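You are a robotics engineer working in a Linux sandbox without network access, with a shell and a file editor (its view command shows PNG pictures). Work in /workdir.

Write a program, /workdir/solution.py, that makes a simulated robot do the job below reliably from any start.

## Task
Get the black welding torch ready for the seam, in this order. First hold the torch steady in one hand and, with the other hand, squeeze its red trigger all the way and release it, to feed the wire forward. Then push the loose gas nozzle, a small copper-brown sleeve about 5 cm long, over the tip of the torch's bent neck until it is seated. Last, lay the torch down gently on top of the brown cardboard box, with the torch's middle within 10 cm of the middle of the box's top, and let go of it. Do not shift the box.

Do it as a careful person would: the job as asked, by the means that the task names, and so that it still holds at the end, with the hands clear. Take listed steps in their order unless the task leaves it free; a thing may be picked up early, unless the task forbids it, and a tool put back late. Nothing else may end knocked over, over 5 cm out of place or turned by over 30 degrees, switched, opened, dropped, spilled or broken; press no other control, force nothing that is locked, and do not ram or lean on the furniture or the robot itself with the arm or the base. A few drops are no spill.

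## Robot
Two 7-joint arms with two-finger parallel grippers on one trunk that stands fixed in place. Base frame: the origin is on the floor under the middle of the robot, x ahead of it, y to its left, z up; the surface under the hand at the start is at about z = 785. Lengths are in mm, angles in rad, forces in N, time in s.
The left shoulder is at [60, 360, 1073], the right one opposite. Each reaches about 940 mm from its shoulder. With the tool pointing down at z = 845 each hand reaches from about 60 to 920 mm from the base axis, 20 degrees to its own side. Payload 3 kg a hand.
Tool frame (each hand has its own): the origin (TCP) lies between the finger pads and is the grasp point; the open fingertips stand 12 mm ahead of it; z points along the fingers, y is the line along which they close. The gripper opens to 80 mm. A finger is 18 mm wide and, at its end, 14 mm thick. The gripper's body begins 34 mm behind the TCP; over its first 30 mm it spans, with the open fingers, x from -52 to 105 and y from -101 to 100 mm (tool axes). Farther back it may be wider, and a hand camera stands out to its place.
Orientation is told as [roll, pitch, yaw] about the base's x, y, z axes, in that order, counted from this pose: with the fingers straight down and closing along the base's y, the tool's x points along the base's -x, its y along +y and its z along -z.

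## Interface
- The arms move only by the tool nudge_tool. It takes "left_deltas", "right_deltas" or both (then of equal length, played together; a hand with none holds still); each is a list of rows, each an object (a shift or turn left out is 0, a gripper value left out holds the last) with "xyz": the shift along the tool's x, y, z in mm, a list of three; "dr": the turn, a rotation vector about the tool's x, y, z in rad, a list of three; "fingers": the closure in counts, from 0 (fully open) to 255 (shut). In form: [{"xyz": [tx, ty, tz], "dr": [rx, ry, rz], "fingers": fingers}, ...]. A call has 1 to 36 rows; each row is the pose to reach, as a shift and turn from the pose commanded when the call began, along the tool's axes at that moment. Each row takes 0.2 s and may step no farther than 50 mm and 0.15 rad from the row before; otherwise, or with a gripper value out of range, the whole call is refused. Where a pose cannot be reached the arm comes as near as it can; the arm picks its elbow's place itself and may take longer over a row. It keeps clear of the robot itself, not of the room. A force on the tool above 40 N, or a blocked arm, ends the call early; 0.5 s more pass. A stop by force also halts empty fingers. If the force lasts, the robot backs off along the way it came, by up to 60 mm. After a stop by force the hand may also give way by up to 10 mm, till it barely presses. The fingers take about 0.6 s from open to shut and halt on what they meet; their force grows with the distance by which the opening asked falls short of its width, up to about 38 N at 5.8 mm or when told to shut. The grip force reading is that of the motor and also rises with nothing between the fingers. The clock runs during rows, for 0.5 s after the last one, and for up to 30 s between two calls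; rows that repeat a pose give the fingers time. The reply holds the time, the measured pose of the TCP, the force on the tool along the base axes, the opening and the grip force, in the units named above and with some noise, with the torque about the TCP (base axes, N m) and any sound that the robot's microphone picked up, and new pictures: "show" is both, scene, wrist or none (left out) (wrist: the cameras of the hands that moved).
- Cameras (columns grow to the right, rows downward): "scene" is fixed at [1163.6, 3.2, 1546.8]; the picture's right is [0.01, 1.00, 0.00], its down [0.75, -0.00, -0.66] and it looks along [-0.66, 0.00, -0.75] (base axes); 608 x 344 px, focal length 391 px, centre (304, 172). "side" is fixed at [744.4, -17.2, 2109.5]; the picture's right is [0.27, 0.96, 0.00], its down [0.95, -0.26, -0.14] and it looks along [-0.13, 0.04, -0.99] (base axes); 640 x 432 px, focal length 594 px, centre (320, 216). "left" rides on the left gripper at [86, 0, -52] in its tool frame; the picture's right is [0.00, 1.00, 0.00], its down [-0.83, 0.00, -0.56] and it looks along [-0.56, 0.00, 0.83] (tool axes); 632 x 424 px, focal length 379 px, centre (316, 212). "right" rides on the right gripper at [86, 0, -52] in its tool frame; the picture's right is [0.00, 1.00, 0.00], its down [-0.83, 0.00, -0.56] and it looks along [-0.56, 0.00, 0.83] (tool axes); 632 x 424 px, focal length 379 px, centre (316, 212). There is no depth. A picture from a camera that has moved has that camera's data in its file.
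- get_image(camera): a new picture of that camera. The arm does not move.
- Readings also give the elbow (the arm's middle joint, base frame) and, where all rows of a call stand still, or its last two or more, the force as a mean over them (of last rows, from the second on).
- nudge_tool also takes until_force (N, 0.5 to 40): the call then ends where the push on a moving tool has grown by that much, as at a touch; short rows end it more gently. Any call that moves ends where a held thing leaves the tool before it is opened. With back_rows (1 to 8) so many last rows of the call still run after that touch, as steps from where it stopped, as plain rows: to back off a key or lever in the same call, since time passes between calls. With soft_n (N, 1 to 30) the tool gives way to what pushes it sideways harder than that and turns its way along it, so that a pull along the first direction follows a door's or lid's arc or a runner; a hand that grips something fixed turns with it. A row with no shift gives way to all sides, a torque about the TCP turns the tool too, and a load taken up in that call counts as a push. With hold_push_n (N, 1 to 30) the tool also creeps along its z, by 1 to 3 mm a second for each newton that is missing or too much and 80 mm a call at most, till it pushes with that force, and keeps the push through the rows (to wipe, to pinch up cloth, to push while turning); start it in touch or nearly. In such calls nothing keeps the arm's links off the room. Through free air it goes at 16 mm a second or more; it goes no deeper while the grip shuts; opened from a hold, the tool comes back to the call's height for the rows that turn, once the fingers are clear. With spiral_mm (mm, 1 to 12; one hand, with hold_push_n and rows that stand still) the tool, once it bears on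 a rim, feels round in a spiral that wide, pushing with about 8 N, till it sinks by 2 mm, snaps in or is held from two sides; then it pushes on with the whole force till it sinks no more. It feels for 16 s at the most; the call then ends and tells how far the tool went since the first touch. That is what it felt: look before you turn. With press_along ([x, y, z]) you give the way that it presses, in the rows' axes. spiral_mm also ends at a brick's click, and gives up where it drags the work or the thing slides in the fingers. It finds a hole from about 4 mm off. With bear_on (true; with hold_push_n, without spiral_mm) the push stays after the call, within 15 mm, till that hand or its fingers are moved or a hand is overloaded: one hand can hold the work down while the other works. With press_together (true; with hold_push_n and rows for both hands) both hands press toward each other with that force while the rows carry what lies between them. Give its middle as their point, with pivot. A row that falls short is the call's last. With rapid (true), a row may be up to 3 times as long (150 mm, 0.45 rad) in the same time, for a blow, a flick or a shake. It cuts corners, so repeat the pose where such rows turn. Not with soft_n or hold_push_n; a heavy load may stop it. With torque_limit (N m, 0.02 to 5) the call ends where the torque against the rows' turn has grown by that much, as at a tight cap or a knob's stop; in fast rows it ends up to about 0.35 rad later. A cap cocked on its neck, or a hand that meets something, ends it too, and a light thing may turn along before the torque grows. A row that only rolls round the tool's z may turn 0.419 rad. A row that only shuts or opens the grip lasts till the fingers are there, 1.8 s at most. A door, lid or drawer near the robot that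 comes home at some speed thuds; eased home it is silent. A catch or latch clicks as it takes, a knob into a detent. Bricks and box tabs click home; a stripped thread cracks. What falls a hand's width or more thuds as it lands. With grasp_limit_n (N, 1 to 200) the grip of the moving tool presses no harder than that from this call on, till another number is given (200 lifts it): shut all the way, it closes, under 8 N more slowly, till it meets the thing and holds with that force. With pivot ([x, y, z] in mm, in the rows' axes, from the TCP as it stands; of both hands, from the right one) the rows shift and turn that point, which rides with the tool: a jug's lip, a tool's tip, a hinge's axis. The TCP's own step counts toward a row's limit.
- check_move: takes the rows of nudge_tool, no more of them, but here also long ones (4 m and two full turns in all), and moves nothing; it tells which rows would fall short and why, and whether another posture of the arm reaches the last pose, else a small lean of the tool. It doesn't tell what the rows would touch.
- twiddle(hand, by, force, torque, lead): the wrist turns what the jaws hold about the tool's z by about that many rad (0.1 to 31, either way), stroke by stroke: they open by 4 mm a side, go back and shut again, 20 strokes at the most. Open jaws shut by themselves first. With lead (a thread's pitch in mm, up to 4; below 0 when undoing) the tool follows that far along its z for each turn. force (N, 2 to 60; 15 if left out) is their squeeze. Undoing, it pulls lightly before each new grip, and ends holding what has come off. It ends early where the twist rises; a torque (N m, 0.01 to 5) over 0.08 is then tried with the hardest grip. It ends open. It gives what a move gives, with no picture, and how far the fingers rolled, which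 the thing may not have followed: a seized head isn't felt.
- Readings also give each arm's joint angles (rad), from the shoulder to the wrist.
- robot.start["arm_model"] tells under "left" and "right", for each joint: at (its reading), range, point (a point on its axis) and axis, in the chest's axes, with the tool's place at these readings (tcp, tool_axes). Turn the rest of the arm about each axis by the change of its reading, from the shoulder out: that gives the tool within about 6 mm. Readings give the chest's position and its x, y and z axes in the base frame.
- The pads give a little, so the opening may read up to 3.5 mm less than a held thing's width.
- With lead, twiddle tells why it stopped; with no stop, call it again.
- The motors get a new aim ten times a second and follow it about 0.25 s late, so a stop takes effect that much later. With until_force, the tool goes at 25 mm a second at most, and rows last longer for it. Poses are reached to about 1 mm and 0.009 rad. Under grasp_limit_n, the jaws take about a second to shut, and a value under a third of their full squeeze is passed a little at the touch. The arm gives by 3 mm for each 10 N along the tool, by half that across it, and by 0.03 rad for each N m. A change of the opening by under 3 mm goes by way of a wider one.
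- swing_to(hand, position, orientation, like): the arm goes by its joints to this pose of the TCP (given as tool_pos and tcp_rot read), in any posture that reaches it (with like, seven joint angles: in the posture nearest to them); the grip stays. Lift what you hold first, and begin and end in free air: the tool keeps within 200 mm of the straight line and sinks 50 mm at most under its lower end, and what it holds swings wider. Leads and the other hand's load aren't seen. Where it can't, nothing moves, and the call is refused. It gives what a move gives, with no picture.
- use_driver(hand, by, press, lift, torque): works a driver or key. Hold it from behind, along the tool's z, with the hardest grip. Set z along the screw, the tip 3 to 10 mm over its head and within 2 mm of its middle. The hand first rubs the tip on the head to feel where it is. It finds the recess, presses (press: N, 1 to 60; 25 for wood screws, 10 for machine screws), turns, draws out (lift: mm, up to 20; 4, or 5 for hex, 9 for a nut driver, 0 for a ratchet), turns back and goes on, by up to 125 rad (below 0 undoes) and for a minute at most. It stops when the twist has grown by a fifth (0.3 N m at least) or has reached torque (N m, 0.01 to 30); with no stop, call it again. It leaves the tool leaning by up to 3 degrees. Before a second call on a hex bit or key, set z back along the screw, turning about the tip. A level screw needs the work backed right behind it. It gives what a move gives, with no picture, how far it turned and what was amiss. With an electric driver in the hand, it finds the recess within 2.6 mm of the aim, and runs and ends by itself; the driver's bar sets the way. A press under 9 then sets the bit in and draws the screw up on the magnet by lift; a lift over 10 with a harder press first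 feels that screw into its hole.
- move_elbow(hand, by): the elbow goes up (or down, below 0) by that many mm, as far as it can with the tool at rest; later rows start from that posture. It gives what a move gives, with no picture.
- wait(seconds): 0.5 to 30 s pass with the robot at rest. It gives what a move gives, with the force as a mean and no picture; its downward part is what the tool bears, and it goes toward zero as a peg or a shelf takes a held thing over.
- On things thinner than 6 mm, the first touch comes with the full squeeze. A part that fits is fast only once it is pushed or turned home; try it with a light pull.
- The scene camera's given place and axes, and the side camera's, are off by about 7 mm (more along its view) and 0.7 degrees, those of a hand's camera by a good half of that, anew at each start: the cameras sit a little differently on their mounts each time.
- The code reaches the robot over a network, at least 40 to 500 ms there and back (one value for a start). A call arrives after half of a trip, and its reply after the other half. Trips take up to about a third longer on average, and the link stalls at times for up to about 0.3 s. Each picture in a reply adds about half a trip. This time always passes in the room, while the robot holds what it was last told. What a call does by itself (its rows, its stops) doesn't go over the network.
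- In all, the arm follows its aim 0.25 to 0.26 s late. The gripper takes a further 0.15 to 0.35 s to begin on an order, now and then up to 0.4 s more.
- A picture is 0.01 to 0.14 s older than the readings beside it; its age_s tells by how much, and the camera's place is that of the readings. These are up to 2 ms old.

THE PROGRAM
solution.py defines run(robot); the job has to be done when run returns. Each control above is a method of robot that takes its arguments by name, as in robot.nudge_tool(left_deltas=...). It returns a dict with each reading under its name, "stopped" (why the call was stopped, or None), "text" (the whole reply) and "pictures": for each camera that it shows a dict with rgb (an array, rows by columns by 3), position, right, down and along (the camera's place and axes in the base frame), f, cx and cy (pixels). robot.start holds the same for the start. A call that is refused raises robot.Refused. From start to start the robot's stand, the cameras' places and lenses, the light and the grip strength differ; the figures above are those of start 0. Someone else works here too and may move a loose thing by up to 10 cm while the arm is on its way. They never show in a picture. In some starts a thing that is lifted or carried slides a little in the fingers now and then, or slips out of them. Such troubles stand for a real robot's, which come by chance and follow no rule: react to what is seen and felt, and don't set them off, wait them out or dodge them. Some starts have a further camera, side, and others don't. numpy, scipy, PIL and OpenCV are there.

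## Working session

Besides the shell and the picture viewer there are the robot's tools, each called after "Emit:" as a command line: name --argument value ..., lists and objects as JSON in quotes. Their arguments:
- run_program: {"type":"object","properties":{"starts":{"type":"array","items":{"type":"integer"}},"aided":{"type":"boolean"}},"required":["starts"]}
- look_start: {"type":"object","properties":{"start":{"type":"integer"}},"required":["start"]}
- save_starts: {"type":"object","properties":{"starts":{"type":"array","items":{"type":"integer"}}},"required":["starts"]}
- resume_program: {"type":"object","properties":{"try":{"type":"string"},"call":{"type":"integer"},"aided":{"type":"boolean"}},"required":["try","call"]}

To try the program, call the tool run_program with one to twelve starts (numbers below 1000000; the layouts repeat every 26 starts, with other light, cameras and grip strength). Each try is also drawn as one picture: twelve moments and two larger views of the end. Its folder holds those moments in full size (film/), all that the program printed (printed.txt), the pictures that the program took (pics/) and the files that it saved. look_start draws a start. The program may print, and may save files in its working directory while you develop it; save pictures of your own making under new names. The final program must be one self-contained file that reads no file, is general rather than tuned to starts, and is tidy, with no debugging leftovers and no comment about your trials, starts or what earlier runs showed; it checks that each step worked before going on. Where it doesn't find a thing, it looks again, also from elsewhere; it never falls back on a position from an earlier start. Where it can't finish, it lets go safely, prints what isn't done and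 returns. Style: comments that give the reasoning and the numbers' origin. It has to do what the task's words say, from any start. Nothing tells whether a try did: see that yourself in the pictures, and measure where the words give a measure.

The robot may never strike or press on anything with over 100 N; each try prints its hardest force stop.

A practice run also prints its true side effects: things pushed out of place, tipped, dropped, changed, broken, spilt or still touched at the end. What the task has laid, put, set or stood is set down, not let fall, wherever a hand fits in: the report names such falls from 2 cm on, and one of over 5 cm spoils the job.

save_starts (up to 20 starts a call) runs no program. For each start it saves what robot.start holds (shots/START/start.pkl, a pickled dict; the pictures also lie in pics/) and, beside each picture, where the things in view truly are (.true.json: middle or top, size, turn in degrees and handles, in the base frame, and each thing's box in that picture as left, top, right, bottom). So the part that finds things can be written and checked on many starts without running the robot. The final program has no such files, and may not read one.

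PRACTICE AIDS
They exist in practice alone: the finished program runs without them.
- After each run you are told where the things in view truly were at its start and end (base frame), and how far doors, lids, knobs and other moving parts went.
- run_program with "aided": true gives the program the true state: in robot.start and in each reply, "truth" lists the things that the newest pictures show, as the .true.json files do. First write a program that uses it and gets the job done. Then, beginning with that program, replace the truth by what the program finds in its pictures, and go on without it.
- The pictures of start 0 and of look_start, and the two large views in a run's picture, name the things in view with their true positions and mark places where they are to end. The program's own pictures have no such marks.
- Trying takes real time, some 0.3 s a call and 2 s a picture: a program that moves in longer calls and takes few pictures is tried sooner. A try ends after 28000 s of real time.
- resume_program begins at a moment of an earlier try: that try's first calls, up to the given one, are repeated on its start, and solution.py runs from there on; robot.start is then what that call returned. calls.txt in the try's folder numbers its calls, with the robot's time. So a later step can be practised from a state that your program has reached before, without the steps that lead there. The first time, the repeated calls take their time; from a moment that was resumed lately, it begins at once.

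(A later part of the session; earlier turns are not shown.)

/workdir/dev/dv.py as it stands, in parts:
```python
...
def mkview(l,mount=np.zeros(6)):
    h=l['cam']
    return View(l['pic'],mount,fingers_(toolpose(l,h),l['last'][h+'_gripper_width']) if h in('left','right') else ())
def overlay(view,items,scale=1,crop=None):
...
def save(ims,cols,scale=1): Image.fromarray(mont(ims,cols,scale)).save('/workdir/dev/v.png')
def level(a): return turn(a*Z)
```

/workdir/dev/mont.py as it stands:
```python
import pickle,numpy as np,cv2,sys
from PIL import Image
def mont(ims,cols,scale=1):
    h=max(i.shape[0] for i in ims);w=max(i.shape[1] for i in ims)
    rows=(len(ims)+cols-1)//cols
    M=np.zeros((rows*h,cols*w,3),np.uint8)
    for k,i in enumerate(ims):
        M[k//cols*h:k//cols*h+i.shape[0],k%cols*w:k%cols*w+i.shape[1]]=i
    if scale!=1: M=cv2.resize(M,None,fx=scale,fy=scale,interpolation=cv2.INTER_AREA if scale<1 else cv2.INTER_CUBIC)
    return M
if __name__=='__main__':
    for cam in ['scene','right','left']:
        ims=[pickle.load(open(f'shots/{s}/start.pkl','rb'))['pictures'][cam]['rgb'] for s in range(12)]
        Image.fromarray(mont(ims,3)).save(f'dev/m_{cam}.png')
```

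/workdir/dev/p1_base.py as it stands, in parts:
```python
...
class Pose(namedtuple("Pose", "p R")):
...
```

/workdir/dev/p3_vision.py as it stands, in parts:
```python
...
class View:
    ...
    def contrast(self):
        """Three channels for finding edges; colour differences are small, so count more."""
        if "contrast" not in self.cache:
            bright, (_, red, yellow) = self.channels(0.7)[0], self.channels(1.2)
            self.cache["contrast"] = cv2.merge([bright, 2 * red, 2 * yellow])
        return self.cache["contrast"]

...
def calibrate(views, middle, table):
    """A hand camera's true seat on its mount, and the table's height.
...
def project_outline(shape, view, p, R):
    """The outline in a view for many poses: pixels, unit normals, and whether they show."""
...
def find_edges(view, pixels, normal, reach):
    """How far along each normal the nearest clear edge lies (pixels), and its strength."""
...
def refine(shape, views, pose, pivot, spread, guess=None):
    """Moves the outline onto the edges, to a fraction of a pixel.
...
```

```bash
cd /workdir; cat dev/t.py; cat runs/007_start0/printed.txt | head -80; cat shots/0/pics/000_side.true.json | head -c 5000; ls runs/007_start0 runs/007_start0/film | head -40
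```

```text
exec(open('/workdir/dev/dv.py').read())
L=pickle.load(open('runs/003_start0/log.pkl','rb'))
vs=[mkview(l) for l in L if l['cam']=='right']
m,z,n=calibrate(vs,[560,-110],785);print(m,z,n)
g=Pose(np.array([566.9,-50.8,803.5]),level(np.radians(126)))
t=time.time();P=search(TORCH,vs[:1]+vs[6:],g,np.zeros(3),[10,10,1,.3,.03,.1],[8,4,2]);print(P.p,np.degrees(Rotation.from_matrix(P.R).as_euler('xyz')),time.time()-t)
t=time.time();P,q=refine(TORCH,vs,P,np.zeros(3),[10,10,10,.3,.1,.1]);print(P.p,np.degrees(Rotation.from_matrix(P.R).as_euler('xyz')),q,time.time()-t)
print(likeness(TORCH,vs,P.p[None],P.R[None],1))
# residual radius per slice
N=len(TORCH.radius);A=[]
for v in vs:
    pts,px,nr,sh=(a[0] for a in project_outline(TORCH,v,P.p[None],P.R[None]))
    miss,st=find_edges(v,px,nr,4);d=v.project(P.at(pts))[1];miss=np.where(sh&(st>.02),miss*d/v.f,np.nan)
    c=v.project(P.at(TORCH.centre))[0]
    o=np.sign(np.sum((px[:2*N]-np.r_[c,c])*nr[:2*N],1));mm=miss[:2*N]*o
    sg=np.sign(((pts[:N]-TORCH.centre)*np.cross(Z,TORCH.along)).sum(1))
    A.append(np.c_[(mm[:N]+mm[N:])/2,(mm[:N]-mm[N:])/2*sg])
import warnings;warnings.simplefilter('ignore')
A=np.nanmedian(A,0)
print(' | '.join(f'{c[0]:.0f},{c[1]:.0f} r{r+a[0]:.1f} o{a[1]:.1f}' for c,r,a in zip(TORCH.centre,TORCH.radius,A)))
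save([overlay(vs[i],[(TORCH,P)],1.5) for i in (1,3,4,6)],2)
left t 1.5 pos [ 559.9  329.6 1061. ] err [-0.1 -0.4  1. ] 0.002 F [0.3, -0.1, 0.0] T [0.06, 0.0, 0.01] w 79.7 None
right t 3.9 pos [ 597.5 -106.6  903.9] err [2.6 0.9 0.6] 0.003 F [-0.4, -1.4, 0.4] T [0.04, -0.03, 0.0] w 57.9 None
right t 5.8 pos [ 596.6 -103.9  827.9] err [-2.2  0.2 -0.5] 0.0 F [-0.9, 0.8, 0.5] T [0.0, 0.01, 0.0] w 57.9 None
right t 8.1 pos [ 600.3 -103.4  803.8] err [ 0.1 -0.5  0.3] 0.0 F [-0.5, -0.4, 0.6] T [0.0, 0.0, 0.0] w 57.9 None
right grip 34.6 37.5 F [-0.8, 0.9, -0.8] T [-0.02, -0.01, -0.03] None
right t 12.2 pos [ 600.1 -103.6  813. ] err [-0.1 -0.7 -0.5] 0.001 F [-0.4, 1.1, -5.3] T [-0.04, -0.03, 0.05] w 34.6 None
    in hand: w [ 0.    0.08 -1.  ] pivot [ 68. -20.  -0.] T tool [ 0.   -0.05 -0.05] now -0.0
right t 14.8 pos [ 600.  -102.9  833.4] err [-0.2  0.  -0.1] 0.003 F [-0.3, 0.5, -5.4] T [0.02, -0.09, -0.04] w 34.6 None
    in hand: w [ 0.    0.09 -1.  ] pivot [ 68. -20.  -1.] T tool [-0.08 -0.05  0.04] now -0.0
right t 18.2 pos [ 600.2 -102.9  903.2] err [ 0.   0.  -0.3] 0.005 F [-0.4, 0.5, -6.4] T [0.13, -0.08, -0.05] w 34.6 None
    in hand: w [ 0.    0.08 -1.  ] pivot [ 67. -20.  -0.] T tool [-0.15  0.04  0.05] now -0.0
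right t 20.9 pos [589.9 -58.4 943.8] err [-0.1  1.6 -1.2] 0.004 F [-0.3, -0.7, -6.2] T [0.18, -0.07, -0.18] w 34.6 None
    in hand: w [ 0.01  0.08 -1.  ] pivot [ 68. -20.  -1.] T tool [-0.19  0.03  0.18] now -0.0
right t 24.1 pos [589.4 -61.7 947. ] err [-0.6 -1.7  2. ] 0.006 F [-1.6, 0.2, -6.9] T [-0.01, 0.09, -0.28] w 34.6 None
    in hand: w [ 0.02  0.08 -1.  ] pivot [ 68. -20.  -0.] T tool [ 0.05 -0.09  0.28] now -0.0
right t 27.4 pos [589.6 -59.2 945.7] err [-0.4  0.8  0.7] 0.011 F [-1.0, -1.1, -5.9] T [-0.15, 0.2, -0.3] w 34.8 None
    in hand: w [ 0.21  0.06 -0.98] pivot [ 66. -19.  16.] T tool [ 0.2  -0.2   0.27] now -0.0
right t 30.6 pos [590.9 -60.8 943.5] err [ 0.9 -0.8 -1.5] 0.006 F [-2.2, -1.7, -4.9] T [-0.35, 0.21, -0.26] w 34.8 None
    in hand: w [ 0.21  0.06 -0.98] pivot [ 67. -19.  16.] T tool [ 0.38 -0.27  0.13] now -0.0
[-0.604, 0.719, 0.873, 2.162, 1.653, 1.037, -1.215]
left t 34.3 pos [556.9 147.3 977.3] err [ 0.4  1.4 -1.7] 0.004 F [-0.2, -1.4, 1.1] T [0.03, 0.0, -0.03] w 79.7 None
left t 36.7 pos [618.   67.1 940.2] err [-0.5  0.1  1.2] 0.004 F [0.9, -0.4, -0.6] T [-0.01, 0.02, 0.01] w 79.7 None
left t 38.6 pos [567.6  13.5 938.9] err [-1.1 -1.3 -0.1] 0.003 F [-0.1, 0.7, -0.2] T [0.01, 0.02, 0.03] w 79.7 None
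left t 43.1 pos [557.3 -54.2 938.9] err [ 0.8 -0.1 -0.1] 0.005 F [-0.8, -0.1, 0.7] T [-0.02, -0.02, -0.01] w 79.7 None
[0.187, 0.614, 0.232, 1.955, 1.669, 1.353, -1.005]
left grip 55.0 0.0 F [0.5, 0.7, -0.8] T [0.0, 0.01, 0.01] None
left grip 43.8 37.6 F [1.5, -0.2, 2.6] T [0.02, 0.01, -0.03] None
    in hand: w [ 0.21  0.06 -0.98] pivot [ 66. -19.  16.] T tool [ 0.42 -0.21  0.07] now 8.0
left grip 79.5 0.1 F [0.3, 0.1, 0.1] T [0.0, -0.02, -0.02] None
    in hand: w [ 0.21  0.06 -0.98] pivot [ 66. -18.  16.] T tool [ 0.34 -0.23  0.11] now -0.0
left t 51.8 pos [572.5  43.8 939.4] err [-1.4 -0.6  0.4] 0.004 F [-0.9, 1.1, -0.1] T [0.01, 0.0, 0.02] w 79.5 None
left t 54.0 pos [416.8 125.5 889. ] err [1.7 2.4 0. ] 0.006 F [0.9, -0.3, -0.3] T [0.02, 0.01, 0.0] w 79.5 None
left t 56.5 pos [555.7 195.2 979.4] err [-0.8 -0.7  0.4] 0.008 F [0.1, 0.2, -0.4] T [-0.02, -0.01, -0.01] w 79.5 None
right t 60.7 pos [590.2 -58.7 945.5] err [0.2 1.3 0.5] 0.018 F [-0.9, -1.4, -6.7] T [-0.01, 0.06, -0.16] w 34.3 None
    in hand: w [ 0.31  0.03 -0.95] pivot [ 64. -19.  25.] T tool [ 0.03 -0.05  0.16] now -0.0
right t 64.4 pos [589.8 -60.5 945. ] err [-0.2 -0.5  0. ] 0.004 F [0.2, -0.2, -6.1] T [0.2, -0.13, -0.03] w 34.3 None
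    in hand: w [ 0.31  0.03 -0.95] pivot [ 64. -18.  25.] T tool [-0.23  0.07  0.03] now -0.0
right t 67.3 pos [550.5 -59.  900.1] err [0.5 1.  0.1] 0.005 F [-0.1, -0.1, -6.3] T [0.14, -0.21, 0.1] w 34.3 None
    in hand: w [ 0.31  0.03 -0.95] pivot [ 64. -18.  25.] T tool [-0.25  0.07 -0.1 ] now -0.0
right t 70.2 pos [549.3 -60.3 900. ] err [-0.7 -0.3  0. ] 0.003 F [0.1, -1.1, -6.4] T [0.05, -0.26, 0.26] w 34.3 None
    in hand: w [ 0.31  0.03 -0.95] pivot [ 64. -18.  25.] T tool [-0.26  0.07 -0.26] now -0.0
right t 72.8 pos [550.3 -60.5 899.9] err [ 0.3 -0.5 -0.1] 0.006 F [0.8, -0.6, -6.9] T [0.05, -0.33, 0.35] w 34.3 None
    in hand: w [ 0.31  0.03 -0.95] pivot [ 63. -19.  25.] T tool [-0.31  0.16 -0.34] now -0.0
right t 78.6 pos [550.1 -59.7 808.3] err [0.1 0.3 8.3] 0.01 F [-0.1, -0.5, -2.5] T [-0.03, -0.15, 0.35] w 34.2 stopped in row 10 (right hand): the force on the tool changed by as much as was asked; the commanded pose now lies on the row's line, as far along as the tool got
    in hand: w [ 0.04 -0.01 -1.  ] pivot [ 67. -21.   6.] T tool [-0.15  0.03 -0.35] now -0.0
right grip 58.3 0.0 F [-0.3, -0.4, 0.9] T [0.02, 0.0, -0.02] None
    in hand: w [ 0.03 -0.06 -1.  ] pivot [ 62. -26.   6.] T tool [0.01 0.02 0.02] now -0.0
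right t 83.2 pos [549.9 -62.1 898.7] err [-0.1 -2.1 -1.3] 0.007 F [-0.7, -0.6, -0.3] T [-0.02, -0.01, 0.01] w 58.3 None
    {'name': 'welding torch', 'centre': [528.0, 10.0, 799.0], 'yaw': -142.0, 'tilt': 97}
    {'name': 'torch trigger', 'centre': [533.0, -12.0, 800.0], 'axis': [-0.12, 0.06, 0.99], 'pivot': [542.0, 8.0, 800.0], 'now': -0.0}
    {'name': 'gas nozzle', 'centre': [600.0, 220.0, 811.0], 'yaw': -90.0, 'tilt': 0}
{"time_s": 0.0, "things": [{"name": "welding torch", "centre": [532.0, -74.0, 804.0], "size": [247.0, 37.0, 299.0], "yaw": -90.0, "tilt": 90, "foot_top_z": [783.0, 824.0], "box": [231, 131, 314, 291]}, {"name": "torch trigger", "centre": [552.0, -84.0, 803.0], "handles": [[557.0, -98.0, 803.0]], "moves": "turns", "axis": [0.01, 0.01, 1.0], "pivot": [542.0, -65.0, 803.0], "now": -0.0, "shut_open": [0.0, 8.0], "box": [259, 212, 277, 232]}, {"name": "wire carton", "centre": [790.0, -10.0, 820.0], "size": [200.0, 200.0, 70.0], "yaw": -90.0, "tilt": 0, "foot_top_z": [785.0, 855.0], "box": [271, 259, 389, 378]}, {"name": "gas nozzle", "centre": [600.0, 220.0, 811.0], "size": [19.0, 19.0, 53.0], "yaw": -90.0, "tilt": 0, "foot_top_z": [785.0, 838.0], "box": [400, 200, 411, 211]}, {"name": "butt joint plate", "centre": [764.0, 240.0, 787.0], "size": [150.0, 50.0, 4.0], "yaw": -90.0, "tilt": 0, "foot_top_z": [785.0, 789.0], "box": [399, 254, 470, 294]}, {"name": "butt joint plate", "centre": [816.0, 240.0, 787.0], "size": [150.0, 50.0, 4.0], "yaw": -90.0, "tilt": 0, "foot_top_z": [785.0, 789.0], "box": [406, 277, 477, 317]}, {"name": "angle bracket", "centre": [787.0, -200.0, 804.0], "size": [100.0, 30.0, 30.0], "yaw": -90.0, "tilt": 0, "foot_top_z": [789.0, 819.0], "box": [219, 326, 269, 352]}, {"name": "fillet base plate", "centre": [770.0, -200.0, 787.0], "size":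 [130.0, 80.0, 4.0], "yaw": -90.0, "tilt": 0, "foot_top_z": [785.0, 789.0], "box": [210, 305, 277, 357]}, {"name": "box section offcut", "centre": [830.0, 442.0, 812.0], "size": [110.0, 80.0, 55.0], "yaw": 0.0, "tilt": 0, "foot_top_z": [785.0, 840.0], "box": [506, 248, 564, 308]}]}runs/007_start0:
calls.txt
film
film.png
log.pkl
pics
printed.txt
solution.py

runs/007_start0/film:
00_0s.png
01_6s.png
02_18s.png
03_24s.png
04_31s.png
05_37s.png
06_50s.png
07_56s.png
08_70s.png
09_79s.png
10_84s.png
11_85s.png
```

View /workdir/start0/pics/000_side.png

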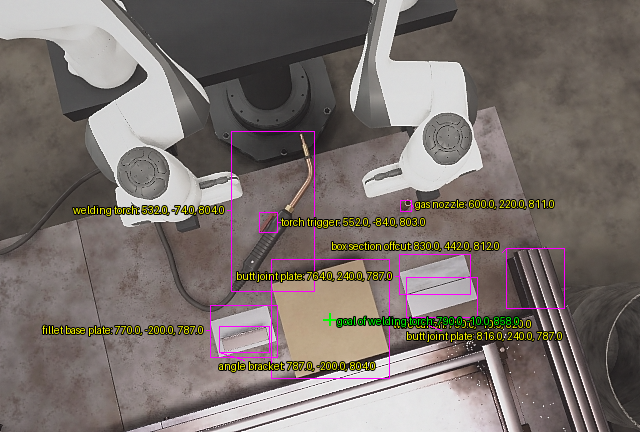

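View /workdir/dev/v.png

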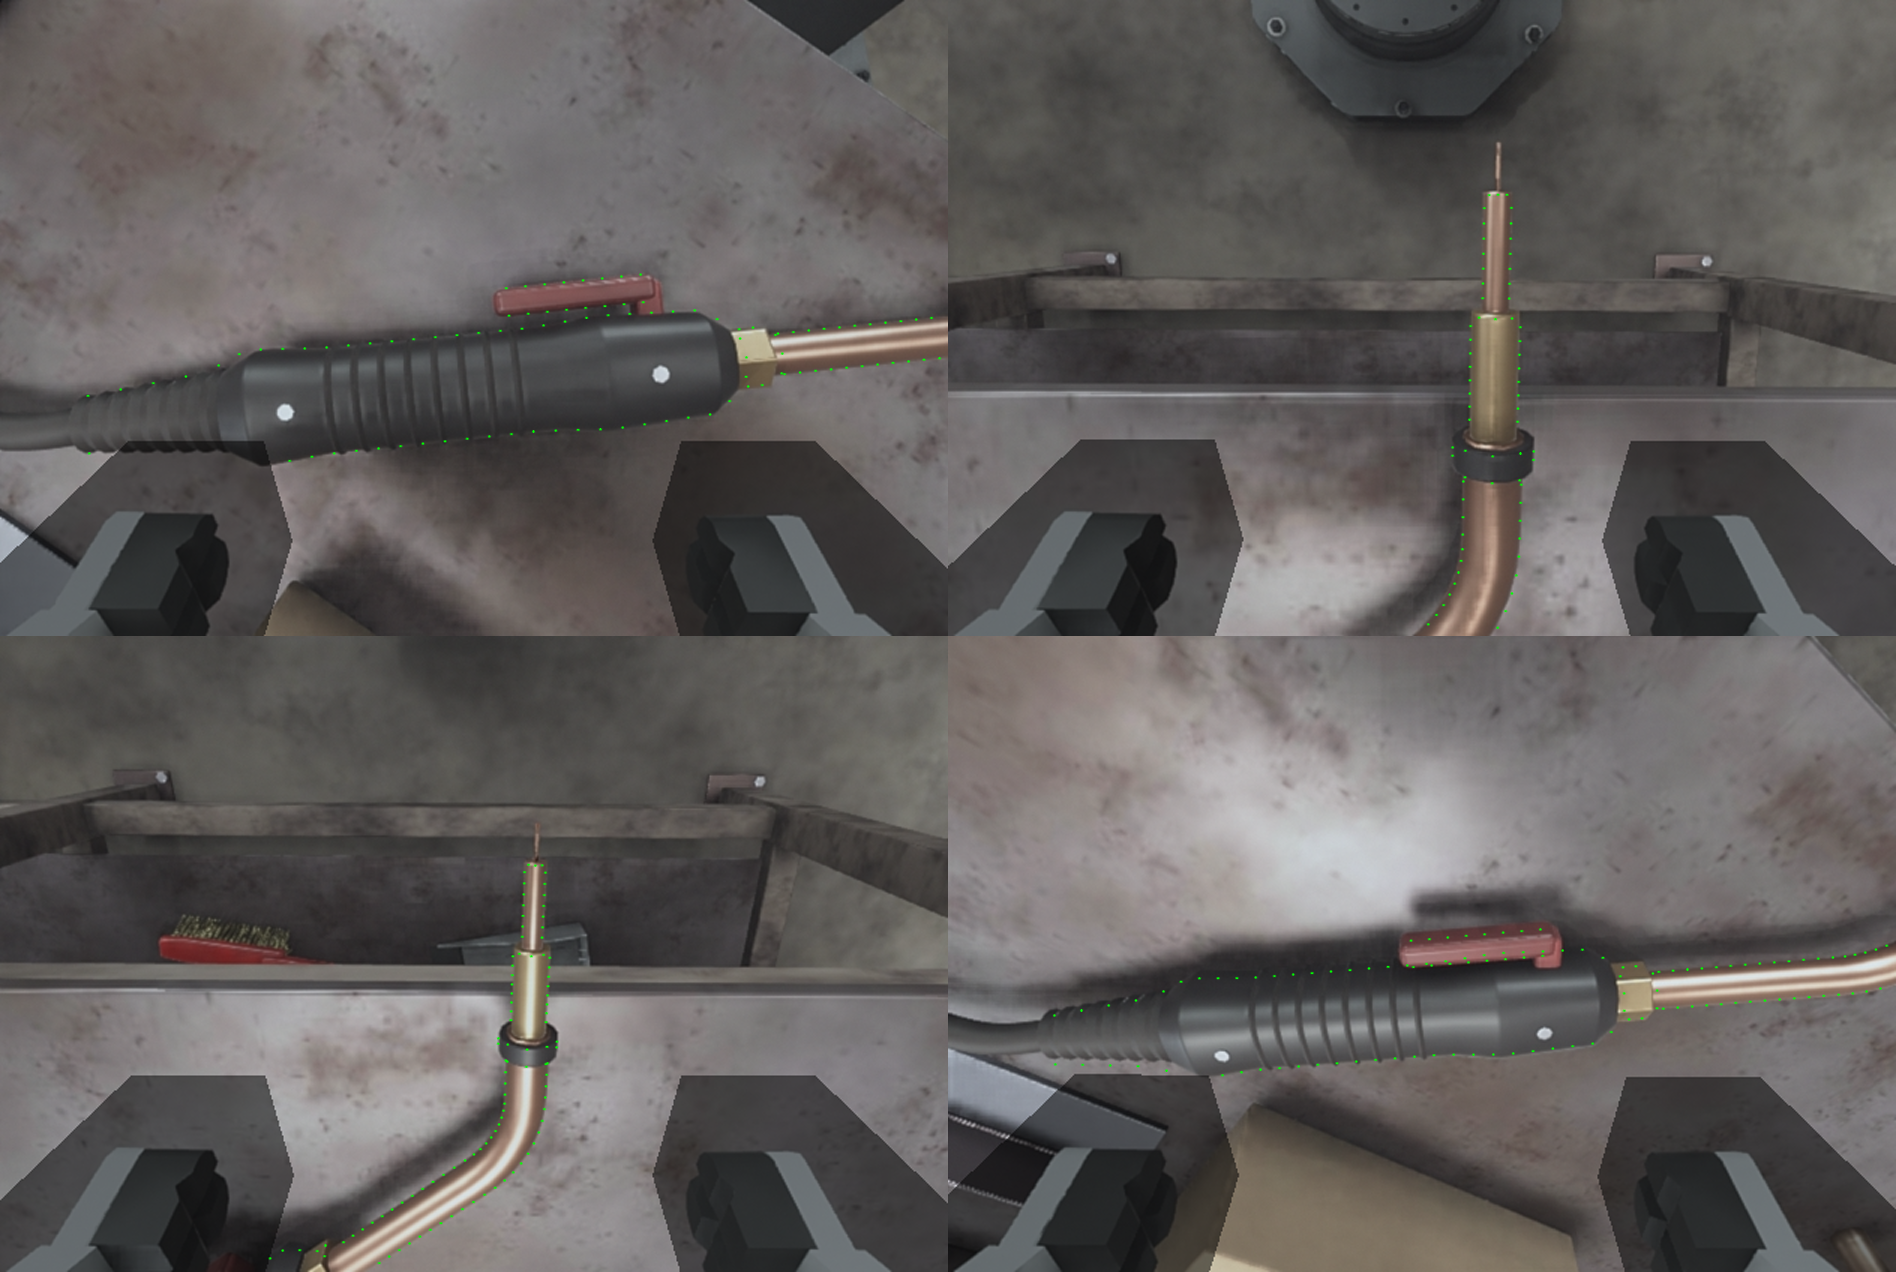

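```bash
cd /workdir; cat > dev/t.py <<'E'
exec(open('/workdir/dev/dv.py').read())
L=pickle.load(open('runs/003_start0/log.pkl','rb'))
vs=[mkview(l) for l in L if l['cam']=='right']
m,z,n=calibrate(vs,[560,-110],785);print(m,z,n)
g=Pose(np.array([560.2,-56.3,804.5]),level(np.radians(130.4)))
P,q=refine(TORCH,vs,g,np.zeros(3),[10,10,10,.3,.1,.1]);print(P.p,np.degrees(Rotation.from_matrix(P.R).as_euler('xyz')),q)
for v in vs:
    pts,px,nr,sh=(a[0] for a in project_outline(TORCH,v,P.p[None],P.R[None]))
    miss,st=find_edges(v,px[sh],nr[sh],2.5)
    print(sh.sum(),np.percentile(abs(miss),[25,50,75]),np.percentile(st,[10,25,50,75,90]))
print(v.contrast().dtype,v.contrast().shape,v.log.dtype)
print([ (l['cam'],l['tag']) for l in L]);print(L[0]['pic'].keys())
E
python3 dev/t.py
```

```text
[ 2.505 -2.051  5.363 -0.006  0.001 -0.005] 785.2488538846102 435
[560.194 -56.267 805.13 ] [  2.108   0.871 130.403] 0.7053469852104665
174 [0.217 0.543 1.318] [0.078 0.143 0.204 0.279 0.321]
98 [0.1   0.379 1.078] [0.034 0.069 0.116 0.171 0.225]
103 [0.234 0.519 1.062] [0.093 0.124 0.156 0.224 0.292]
67 [0.283 0.552 1.199] [0.083 0.102 0.121 0.171 0.231]
102 [0.241 0.472 0.833] [0.089 0.111 0.162 0.209 0.234]
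114 [0.251 0.482 0.798] [0.065 0.091 0.12  0.187 0.22 ]
114 [0.383 0.689 1.356] [0.    0.026 0.093 0.132 0.167]
107 [0.365 0.665 1.318] [0.037 0.105 0.199 0.254 0.288]
float32 (424, 632, 3) float32
[('right', 'all'), ('right', 'handle'), ('right', 'neck'), ('right', 'tip'), ('right', 'tip2'), ('right', 'tip3'), ('right', 'h2'), ('right', 'h3'), ('left', 'n1'), ('left', 'n2'), ('left', 'n3')]
dict_keys(['position', 'right', 'down', 'along', 'f', 'cx', 'cy', 'age_s', 'rgb'])
```

```bash
cd /workdir; cat > dev/t.py <<'E'
exec(open('/workdir/dev/dv.py').read())
L=pickle.load(open('runs/003_start0/log.pkl','rb'))
L7=pickle.load(open('runs/007_start0/log.pkl','rb'))
print([ (i,l['cam'],l['tag']) for i,l in enumerate(L7)])
vs=[mkview(l) for l in L if l['cam']=='left']
m,z,n=calibrate(vs,[600,220],785);print(m,z,n)
g=Pose(np.array([600,220,838.]),DOWN)
P,q=refine(NOZZLE,vs,g,np.zeros(3),[3,3,3,.01,.01,.01]);print(P.p,q)
ims=[overlay(v,[(NOZZLE,P)],4,(600,600)) for v in vs]
ims+=[cv2.resize(l['pic']['rgb'],(600,403)) for l in L7 if l['cam']=='left'][1:4]
ims=[cv2.copyMakeBorder(i,0,600-i.shape[0],0,0,0) for i in ims]
save(ims,3)
E
python3 dev/t.py
```

```text
[(0, 'right', 'gripped'), (1, 'scene', 'rolled'), (2, 'right', 'rolled'), (3, 'left', 'pre'), (4, 'left', 'pre'), (5, 'left', 'at'), (6, 'right', 'at'), (7, 'left', 'tip'), (8, 'side', 'work'), (9, 'side', 'released'), (10, 'scene', 'released')]
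[ 1.793 -2.36  -8.722 -0.006 -0.002 -0.   ] 784.521335152251 117
[599.901 217.829 836.852] 0.828125
```

View /workdir/dev/v.png

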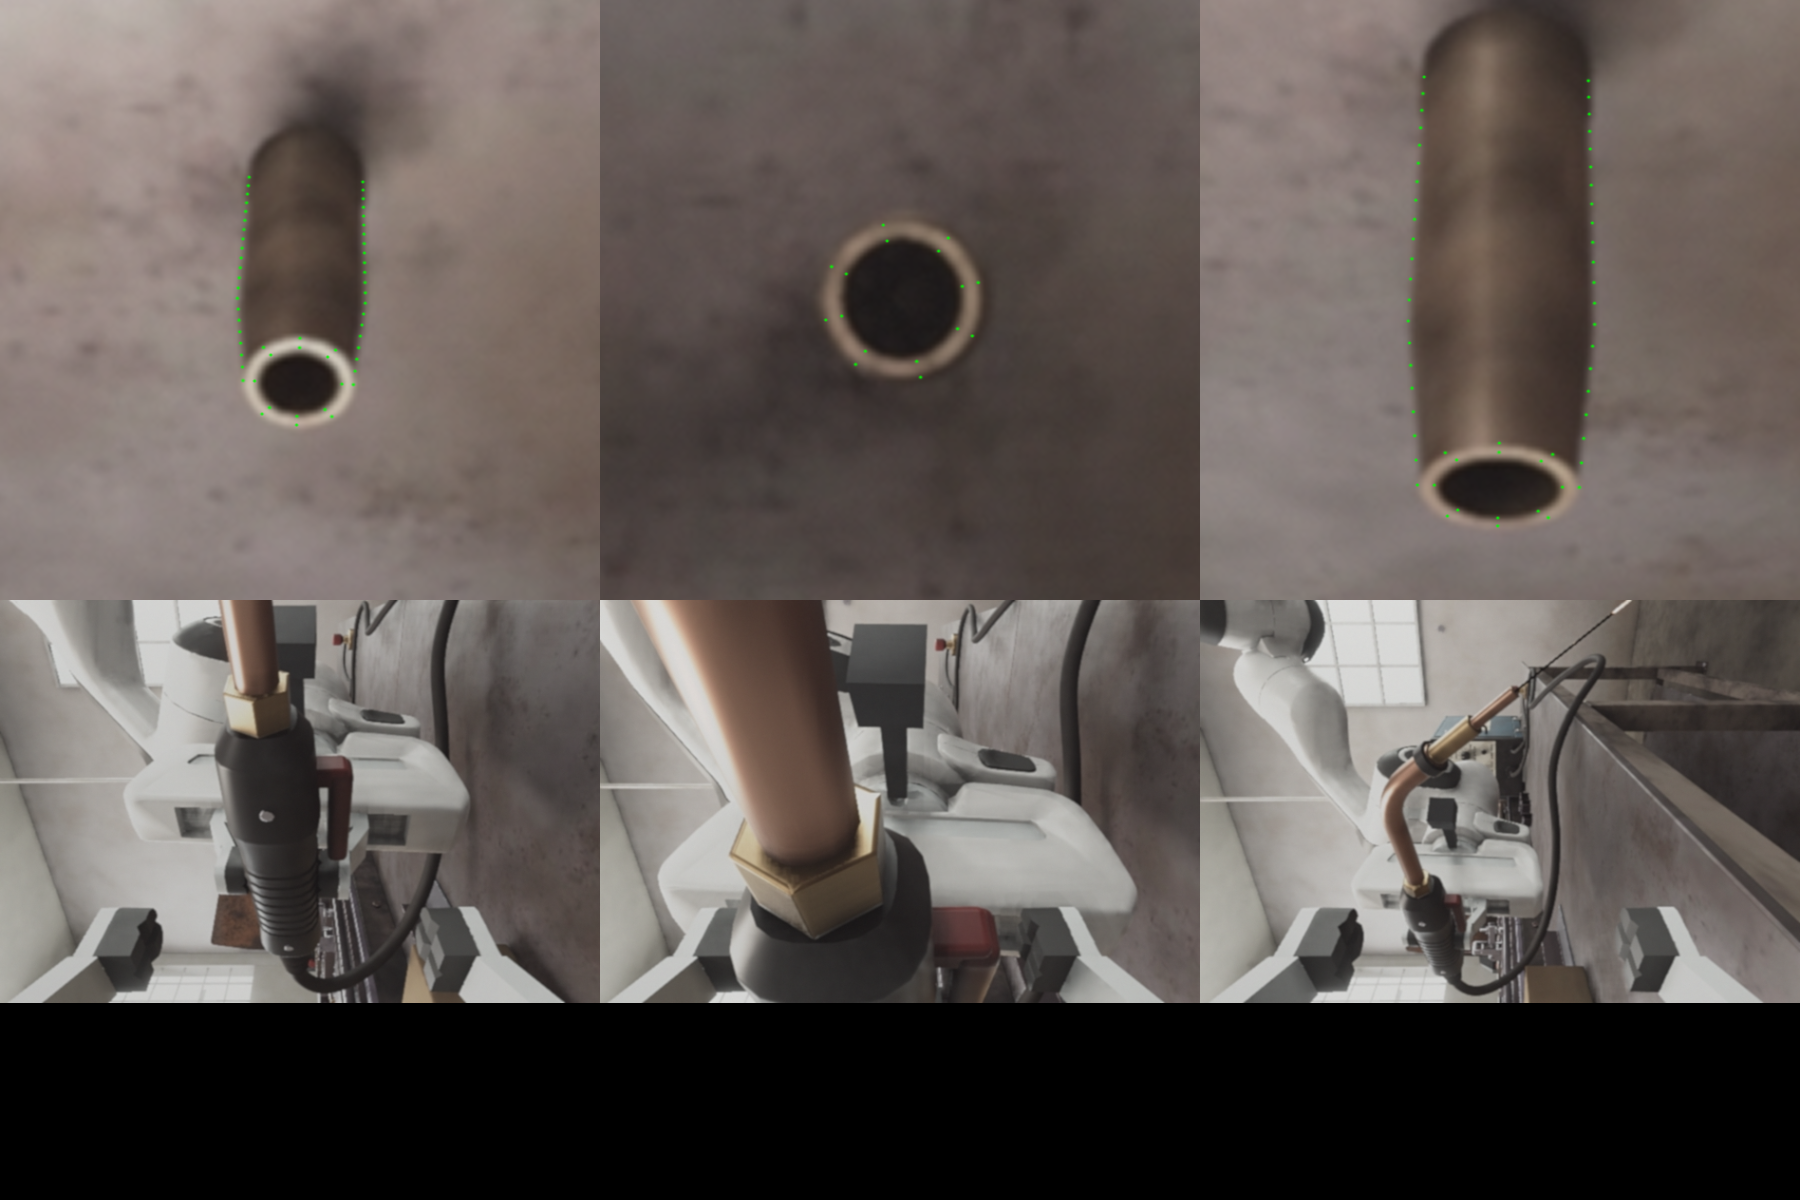

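```bash
cd /workdir; cat > dev/t.py <<'E'
import json,glob,pickle,numpy as np
seen={}
for s in range(26):
    T={}
    for f in glob.glob(f'shots/{s}/pics/*.true.json'):
        for t in json.load(open(f))['things']: T[t['name']]=t
    S=pickle.load(open(f'shots/{s}/start.pkl','rb'))
    k=tuple((n,tuple(T[n]['centre'])) for n in ('welding torch','wire carton','gas nozzle') if n in T)
    print(s,[x[1] for x in k],np.round(S['left_tool_pos']),np.round(S['right_tool_pos']),np.round(S['chest position']))
E
python3 dev/t.py; python3 - <<'E'
import pickle
L=pickle.load(open('/workdir/runs/008_start101/log.pkl','rb'))
print(L[0]['last']['text'][:1500]); print(L[0]['reply'].keys())
L=pickle.load(open('/workdir/runs/007_start0/log.pkl','rb'))
print(L[2]['last']['text'][:1500]);print(L[2]['last'].keys())
E
tail -5 runs/007_start0/calls.txt | cut -c1-200
```

```text
0 [(532.0, -74.0, 804.0), (790.0, -10.0, 820.0), (600.0, 220.0, 811.0)] [ 583.  208. 1038.] [ 525. -199. 1060.] [  -0.    0. 1073.]
1 [(581.0, -124.0, 804.0), (840.0, -60.0, 820.0), (650.0, 170.0, 811.0)] [ 601.  159. 1122.] [ 616. -306. 1060.] [   0.   -0. 1073.]
2 [(531.0, -174.0, 804.0), (790.0, -110.0, 820.0), (600.0, 120.0, 811.0)] [ 617.  215. 1065.] [ 423. -307. 1024.] [  -0.    0. 1073.]
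3 [(532.0, -124.0, 804.0), (790.0, -60.0, 820.0), (600.0, 170.0, 811.0)] [ 575.  232. 1026.] [ 593. -332. 1016.] [   0.    0. 1073.]
4 [(532.0, -74.0, 804.0), (790.0, -10.0, 820.0), (600.0, 220.0, 811.0)] [ 570.  316. 1018.] [ 590. -301. 1061.] [  -0.    0. 1073.]
5 [(582.0, -124.0, 804.0), (840.0, -60.0, 820.0), (650.0, 170.0, 811.0)] [ 490.  218. 1110.] [ 527. -296. 1028.] [   0.   -0. 1073.]
6 [(531.0, -174.0, 804.0), (790.0, -110.0, 820.0), (600.0, 120.0, 811.0)] [ 534.   89. 1027.] [ 536. -344. 1064.] [  -0.    0. 1073.]
7 [(531.0, -124.0, 804.0), (790.0, -60.0, 820.0), (600.0, 170.0, 811.0)] [ 616.  171. 1091.] [ 566. -228. 1061.] [  -0.    0. 1073.]
8 [(532.0, -74.0, 804.0), (790.0, -10.0, 820.0), (600.0, 220.0, 811.0)] [ 625.  208. 1079.] [ 544. -171. 1039.] [   0.   -0. 1073.]
9 [(581.0, -124.0, 804.0), (840.0, -60.0, 820.0), (650.0, 170.0, 811.0)] [ 510.  128. 1029.] [ 590. -245. 1107.] [  -0.   -0. 1073.]
10 [(531.0, -174.0, 804.0), (790.0, -110.0, 820.0), (600.0, 120.0, 811.0)] [ 573.  124. 1037.] [ 561. -315. 1014.] [  -0.   -0. 1073.]
11 [(531.0, -124.0, 804.0), (790.0, -60.0, 820.0), (600.0, 170.0, 811.0)] [ 556.  260. 1089.] [ 455. -281. 1015.] [   0.    0. 1073.]
12 [(532.0, -74.0, 804.0), (790.0, -10.0, 820.0), (600.0, 220.0, 811.0)] [ 571.  319. 1055.] [ 558. -213. 1023.] [  -0.   -0. 1073.]
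13 [(582.0, -124.0, 804.0), (840.0, -60.0, 820.0), (650.0, 170.0, 811.0)] [ 616.  229. 1098.] [ 530. -225. 1066.] [  -0.    0. 1073.]
14 [(532.0, -174.0, 804.0), (790.0, -110.0, 820.0), (600.0, 120.0, 811.0)] [ 596.   98. 1118.] [ 559. -353. 1065.] [  -0.   -0. 1073.]
15 [(532.0, -124.0, 804.0), (790.0, -60.0, 820.0), (600.0, 170.0, 811.0)] [ 593.  202. 1080.] [ 536. -312. 1096.] [   0.   -0. 1073.]
16 [(532.0, -74.0, 804.0), (790.0, -10.0, 820.0), (600.0, 220.0, 811.0)] [ 459.  250. 1056.] [ 654. -216. 1045.] [  -0.   -0. 1073.]
17 [(581.0, -124.0, 804.0), (840.0, -60.0, 820.0), (650.0, 170.0, 811.0)] [ 500.  213. 1038.] [ 577. -269. 1106.] [  -0.   -0. 1073.]
18 [(532.0, -174.0, 804.0), (790.0, -110.0, 820.0), (600.0, 120.0, 811.0)] [ 623.  208. 1036.] [ 463. -334. 1048.] [   0.   -0. 1073.]
19 [(531.0, -124.0, 804.0), (790.0, -60.0, 820.0), (600.0, 170.0, 811.0)] [ 593.  270. 1044.] [ 590. -235. 1022.] [   0.   -0. 1073.]
20 [(532.0, -74.0, 804.0), (790.0, -10.0, 820.0), (600.0, 220.0, 811.0)] [ 633.  270. 1073.] [ 579. -283. 1119.] [  -0.   -0. 1073.]
21 [(581.0, -124.0, 804.0), (840.0, -60.0, 820.0), (650.0, 170.0, 811.0)] [ 650.  201. 1051.] [ 583. -236. 1069.] [  -0.    0. 1073.]
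22 [(531.0, -174.0, 804.0), (790.0, -110.0, 820.0), (600.0, 120.0, 811.0)] [ 533.  187. 1104.] [ 514. -334. 1068.] [   0.    0. 1073.]
23 [(531.0, -124.0, 804.0), (790.0, -60.0, 820.0), (600.0, 170.0, 811.0)] [ 572.  256. 1089.] [ 542. -260. 1038.] [   0.   -0. 1073.]
24 [(532.0, -74.0, 804.0), (790.0, -10.0, 820.0), (600.0, 220.0, 811.0)] [ 487.  214. 1084.] [ 624. -255. 1046.] [  -0.   -0. 1073.]
25 [(581.0, -124.0, 804.0), (840.0, -60.0, 820.0), (650.0, 170.0, 811.0)] [ 608.  225. 1025.] [ 459. -235. 1070.] [   0.    0. 1073.]
time_s: 4.5
left_tool_pos: [479.4, 381.7, 1101.0]
left_tcp_rot: [0.0, 0.0, 0.0]
left_force: [-0.5, -0.3, -0.5]
left_ft_torque: [-0.02, 0.01, -0.02]
left_gripper_width: 80.0
left_grip_force: 0.0
left_joint angles: [0.14, -0.419, -0.173, 2.419, -0.077, 1.136, 0.014]
left_elbow: [6.5, 383.0, 1391.8]
right_tool_pos: [587.5, -109.6, 1094.4]
right_tcp_rot: [-0.002, 0.55, -0.004]
right_force: [0.6, 0.3, -0.4]
right_ft_torque: [0.01, -0.03, 0.03]
right_gripper_width: 80.0
right_grip_force: 0.1
right_joint angles: [0.244, 0.461, 0.164, 1.344, 0.141, 1.848, 0.417]
right_elbow: [266.1, -292.4, 1319.2]
right joints allow a turn about the tool's z of: [1.745, -4.712]
chest position: [-0.0, -0.1, 1073.0]
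chest axes: [[1.0, 0.0001, -0.0001], [-0.0001, 1.0, 0.0001], [0.0001, -0.0001, 1.0]]
dict_keys(['stopped', 'text', 'taken', 'truth'])
time_s: 30.6
left_tool_pos: [560.5, 328.8, 1060.7]
left_tcp_rot: [0.0, 0.0, 0.0]
left_force: [0.0, -0.2, 0.6]
left_mean force: [-0.23, -0.11, 0.18]
left_ft_torque: [0.01, 0.04, 0.02]
left_gripper_width: 79.7
left_grip_force: 0.1
left_joint angles: [0.087, -0.126, -0.024, 2.243, -0.003, 1.025, 0.065]
left_elbow: [99.4, 356.9, 1397.4]
right_tool_pos: [590.9, -60.8, 943.5]
right_tcp_rot: [1.641, 0.003, -0.169]
right_force: [-2.2, -1.7, -4.9]
right_mean force: [-1.37, -1.22, -5.11]
right_ft_torque: [-0.35, 0.21, -0.26]
right_gripper_width: 34.8
right_grip_force: 37.2
right_joint angles: [-0.604, 0.719, 0.873, 2.162, 1.653, 1.037, -1.215]
right_elbow: [300.9, -449.8, 1277.5]
right joints allow a turn about the tool's z of: [3.142, -2.443]
chest position: [0.0, 0.1, 1072.9]
chest axes: [[1.0, 0.0, -0.0001], [0.0, 1.0, 0.0], [0.0001, 0.0, 1.0]]
dict_keys(['stopped', 'text', 'time_s', 'left_tool_pos', 'left_tcp_rot', 'left_force', 'left_mean force', 'left_ft_torque', 'left_gripper_width', 'left_grip_force', 'left_joint angles', 'left_elbow', 'right_tool_pos', 'right_tcp_rot', 'right_force', 'right_mean force', 'right_ft_torque', 'right_gripper_width', 'right_grip_force', 'right_joint angles', 'right_elbow', "right joints allow a turn about the tool's z of", 'chest position', 'chest axes', 'truth'])
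54 81.5 s get_image
55 83.2 s nudge_tool
56 83.5 s get_image
57 84.0 s get_image
58 84.5 s get_image
```

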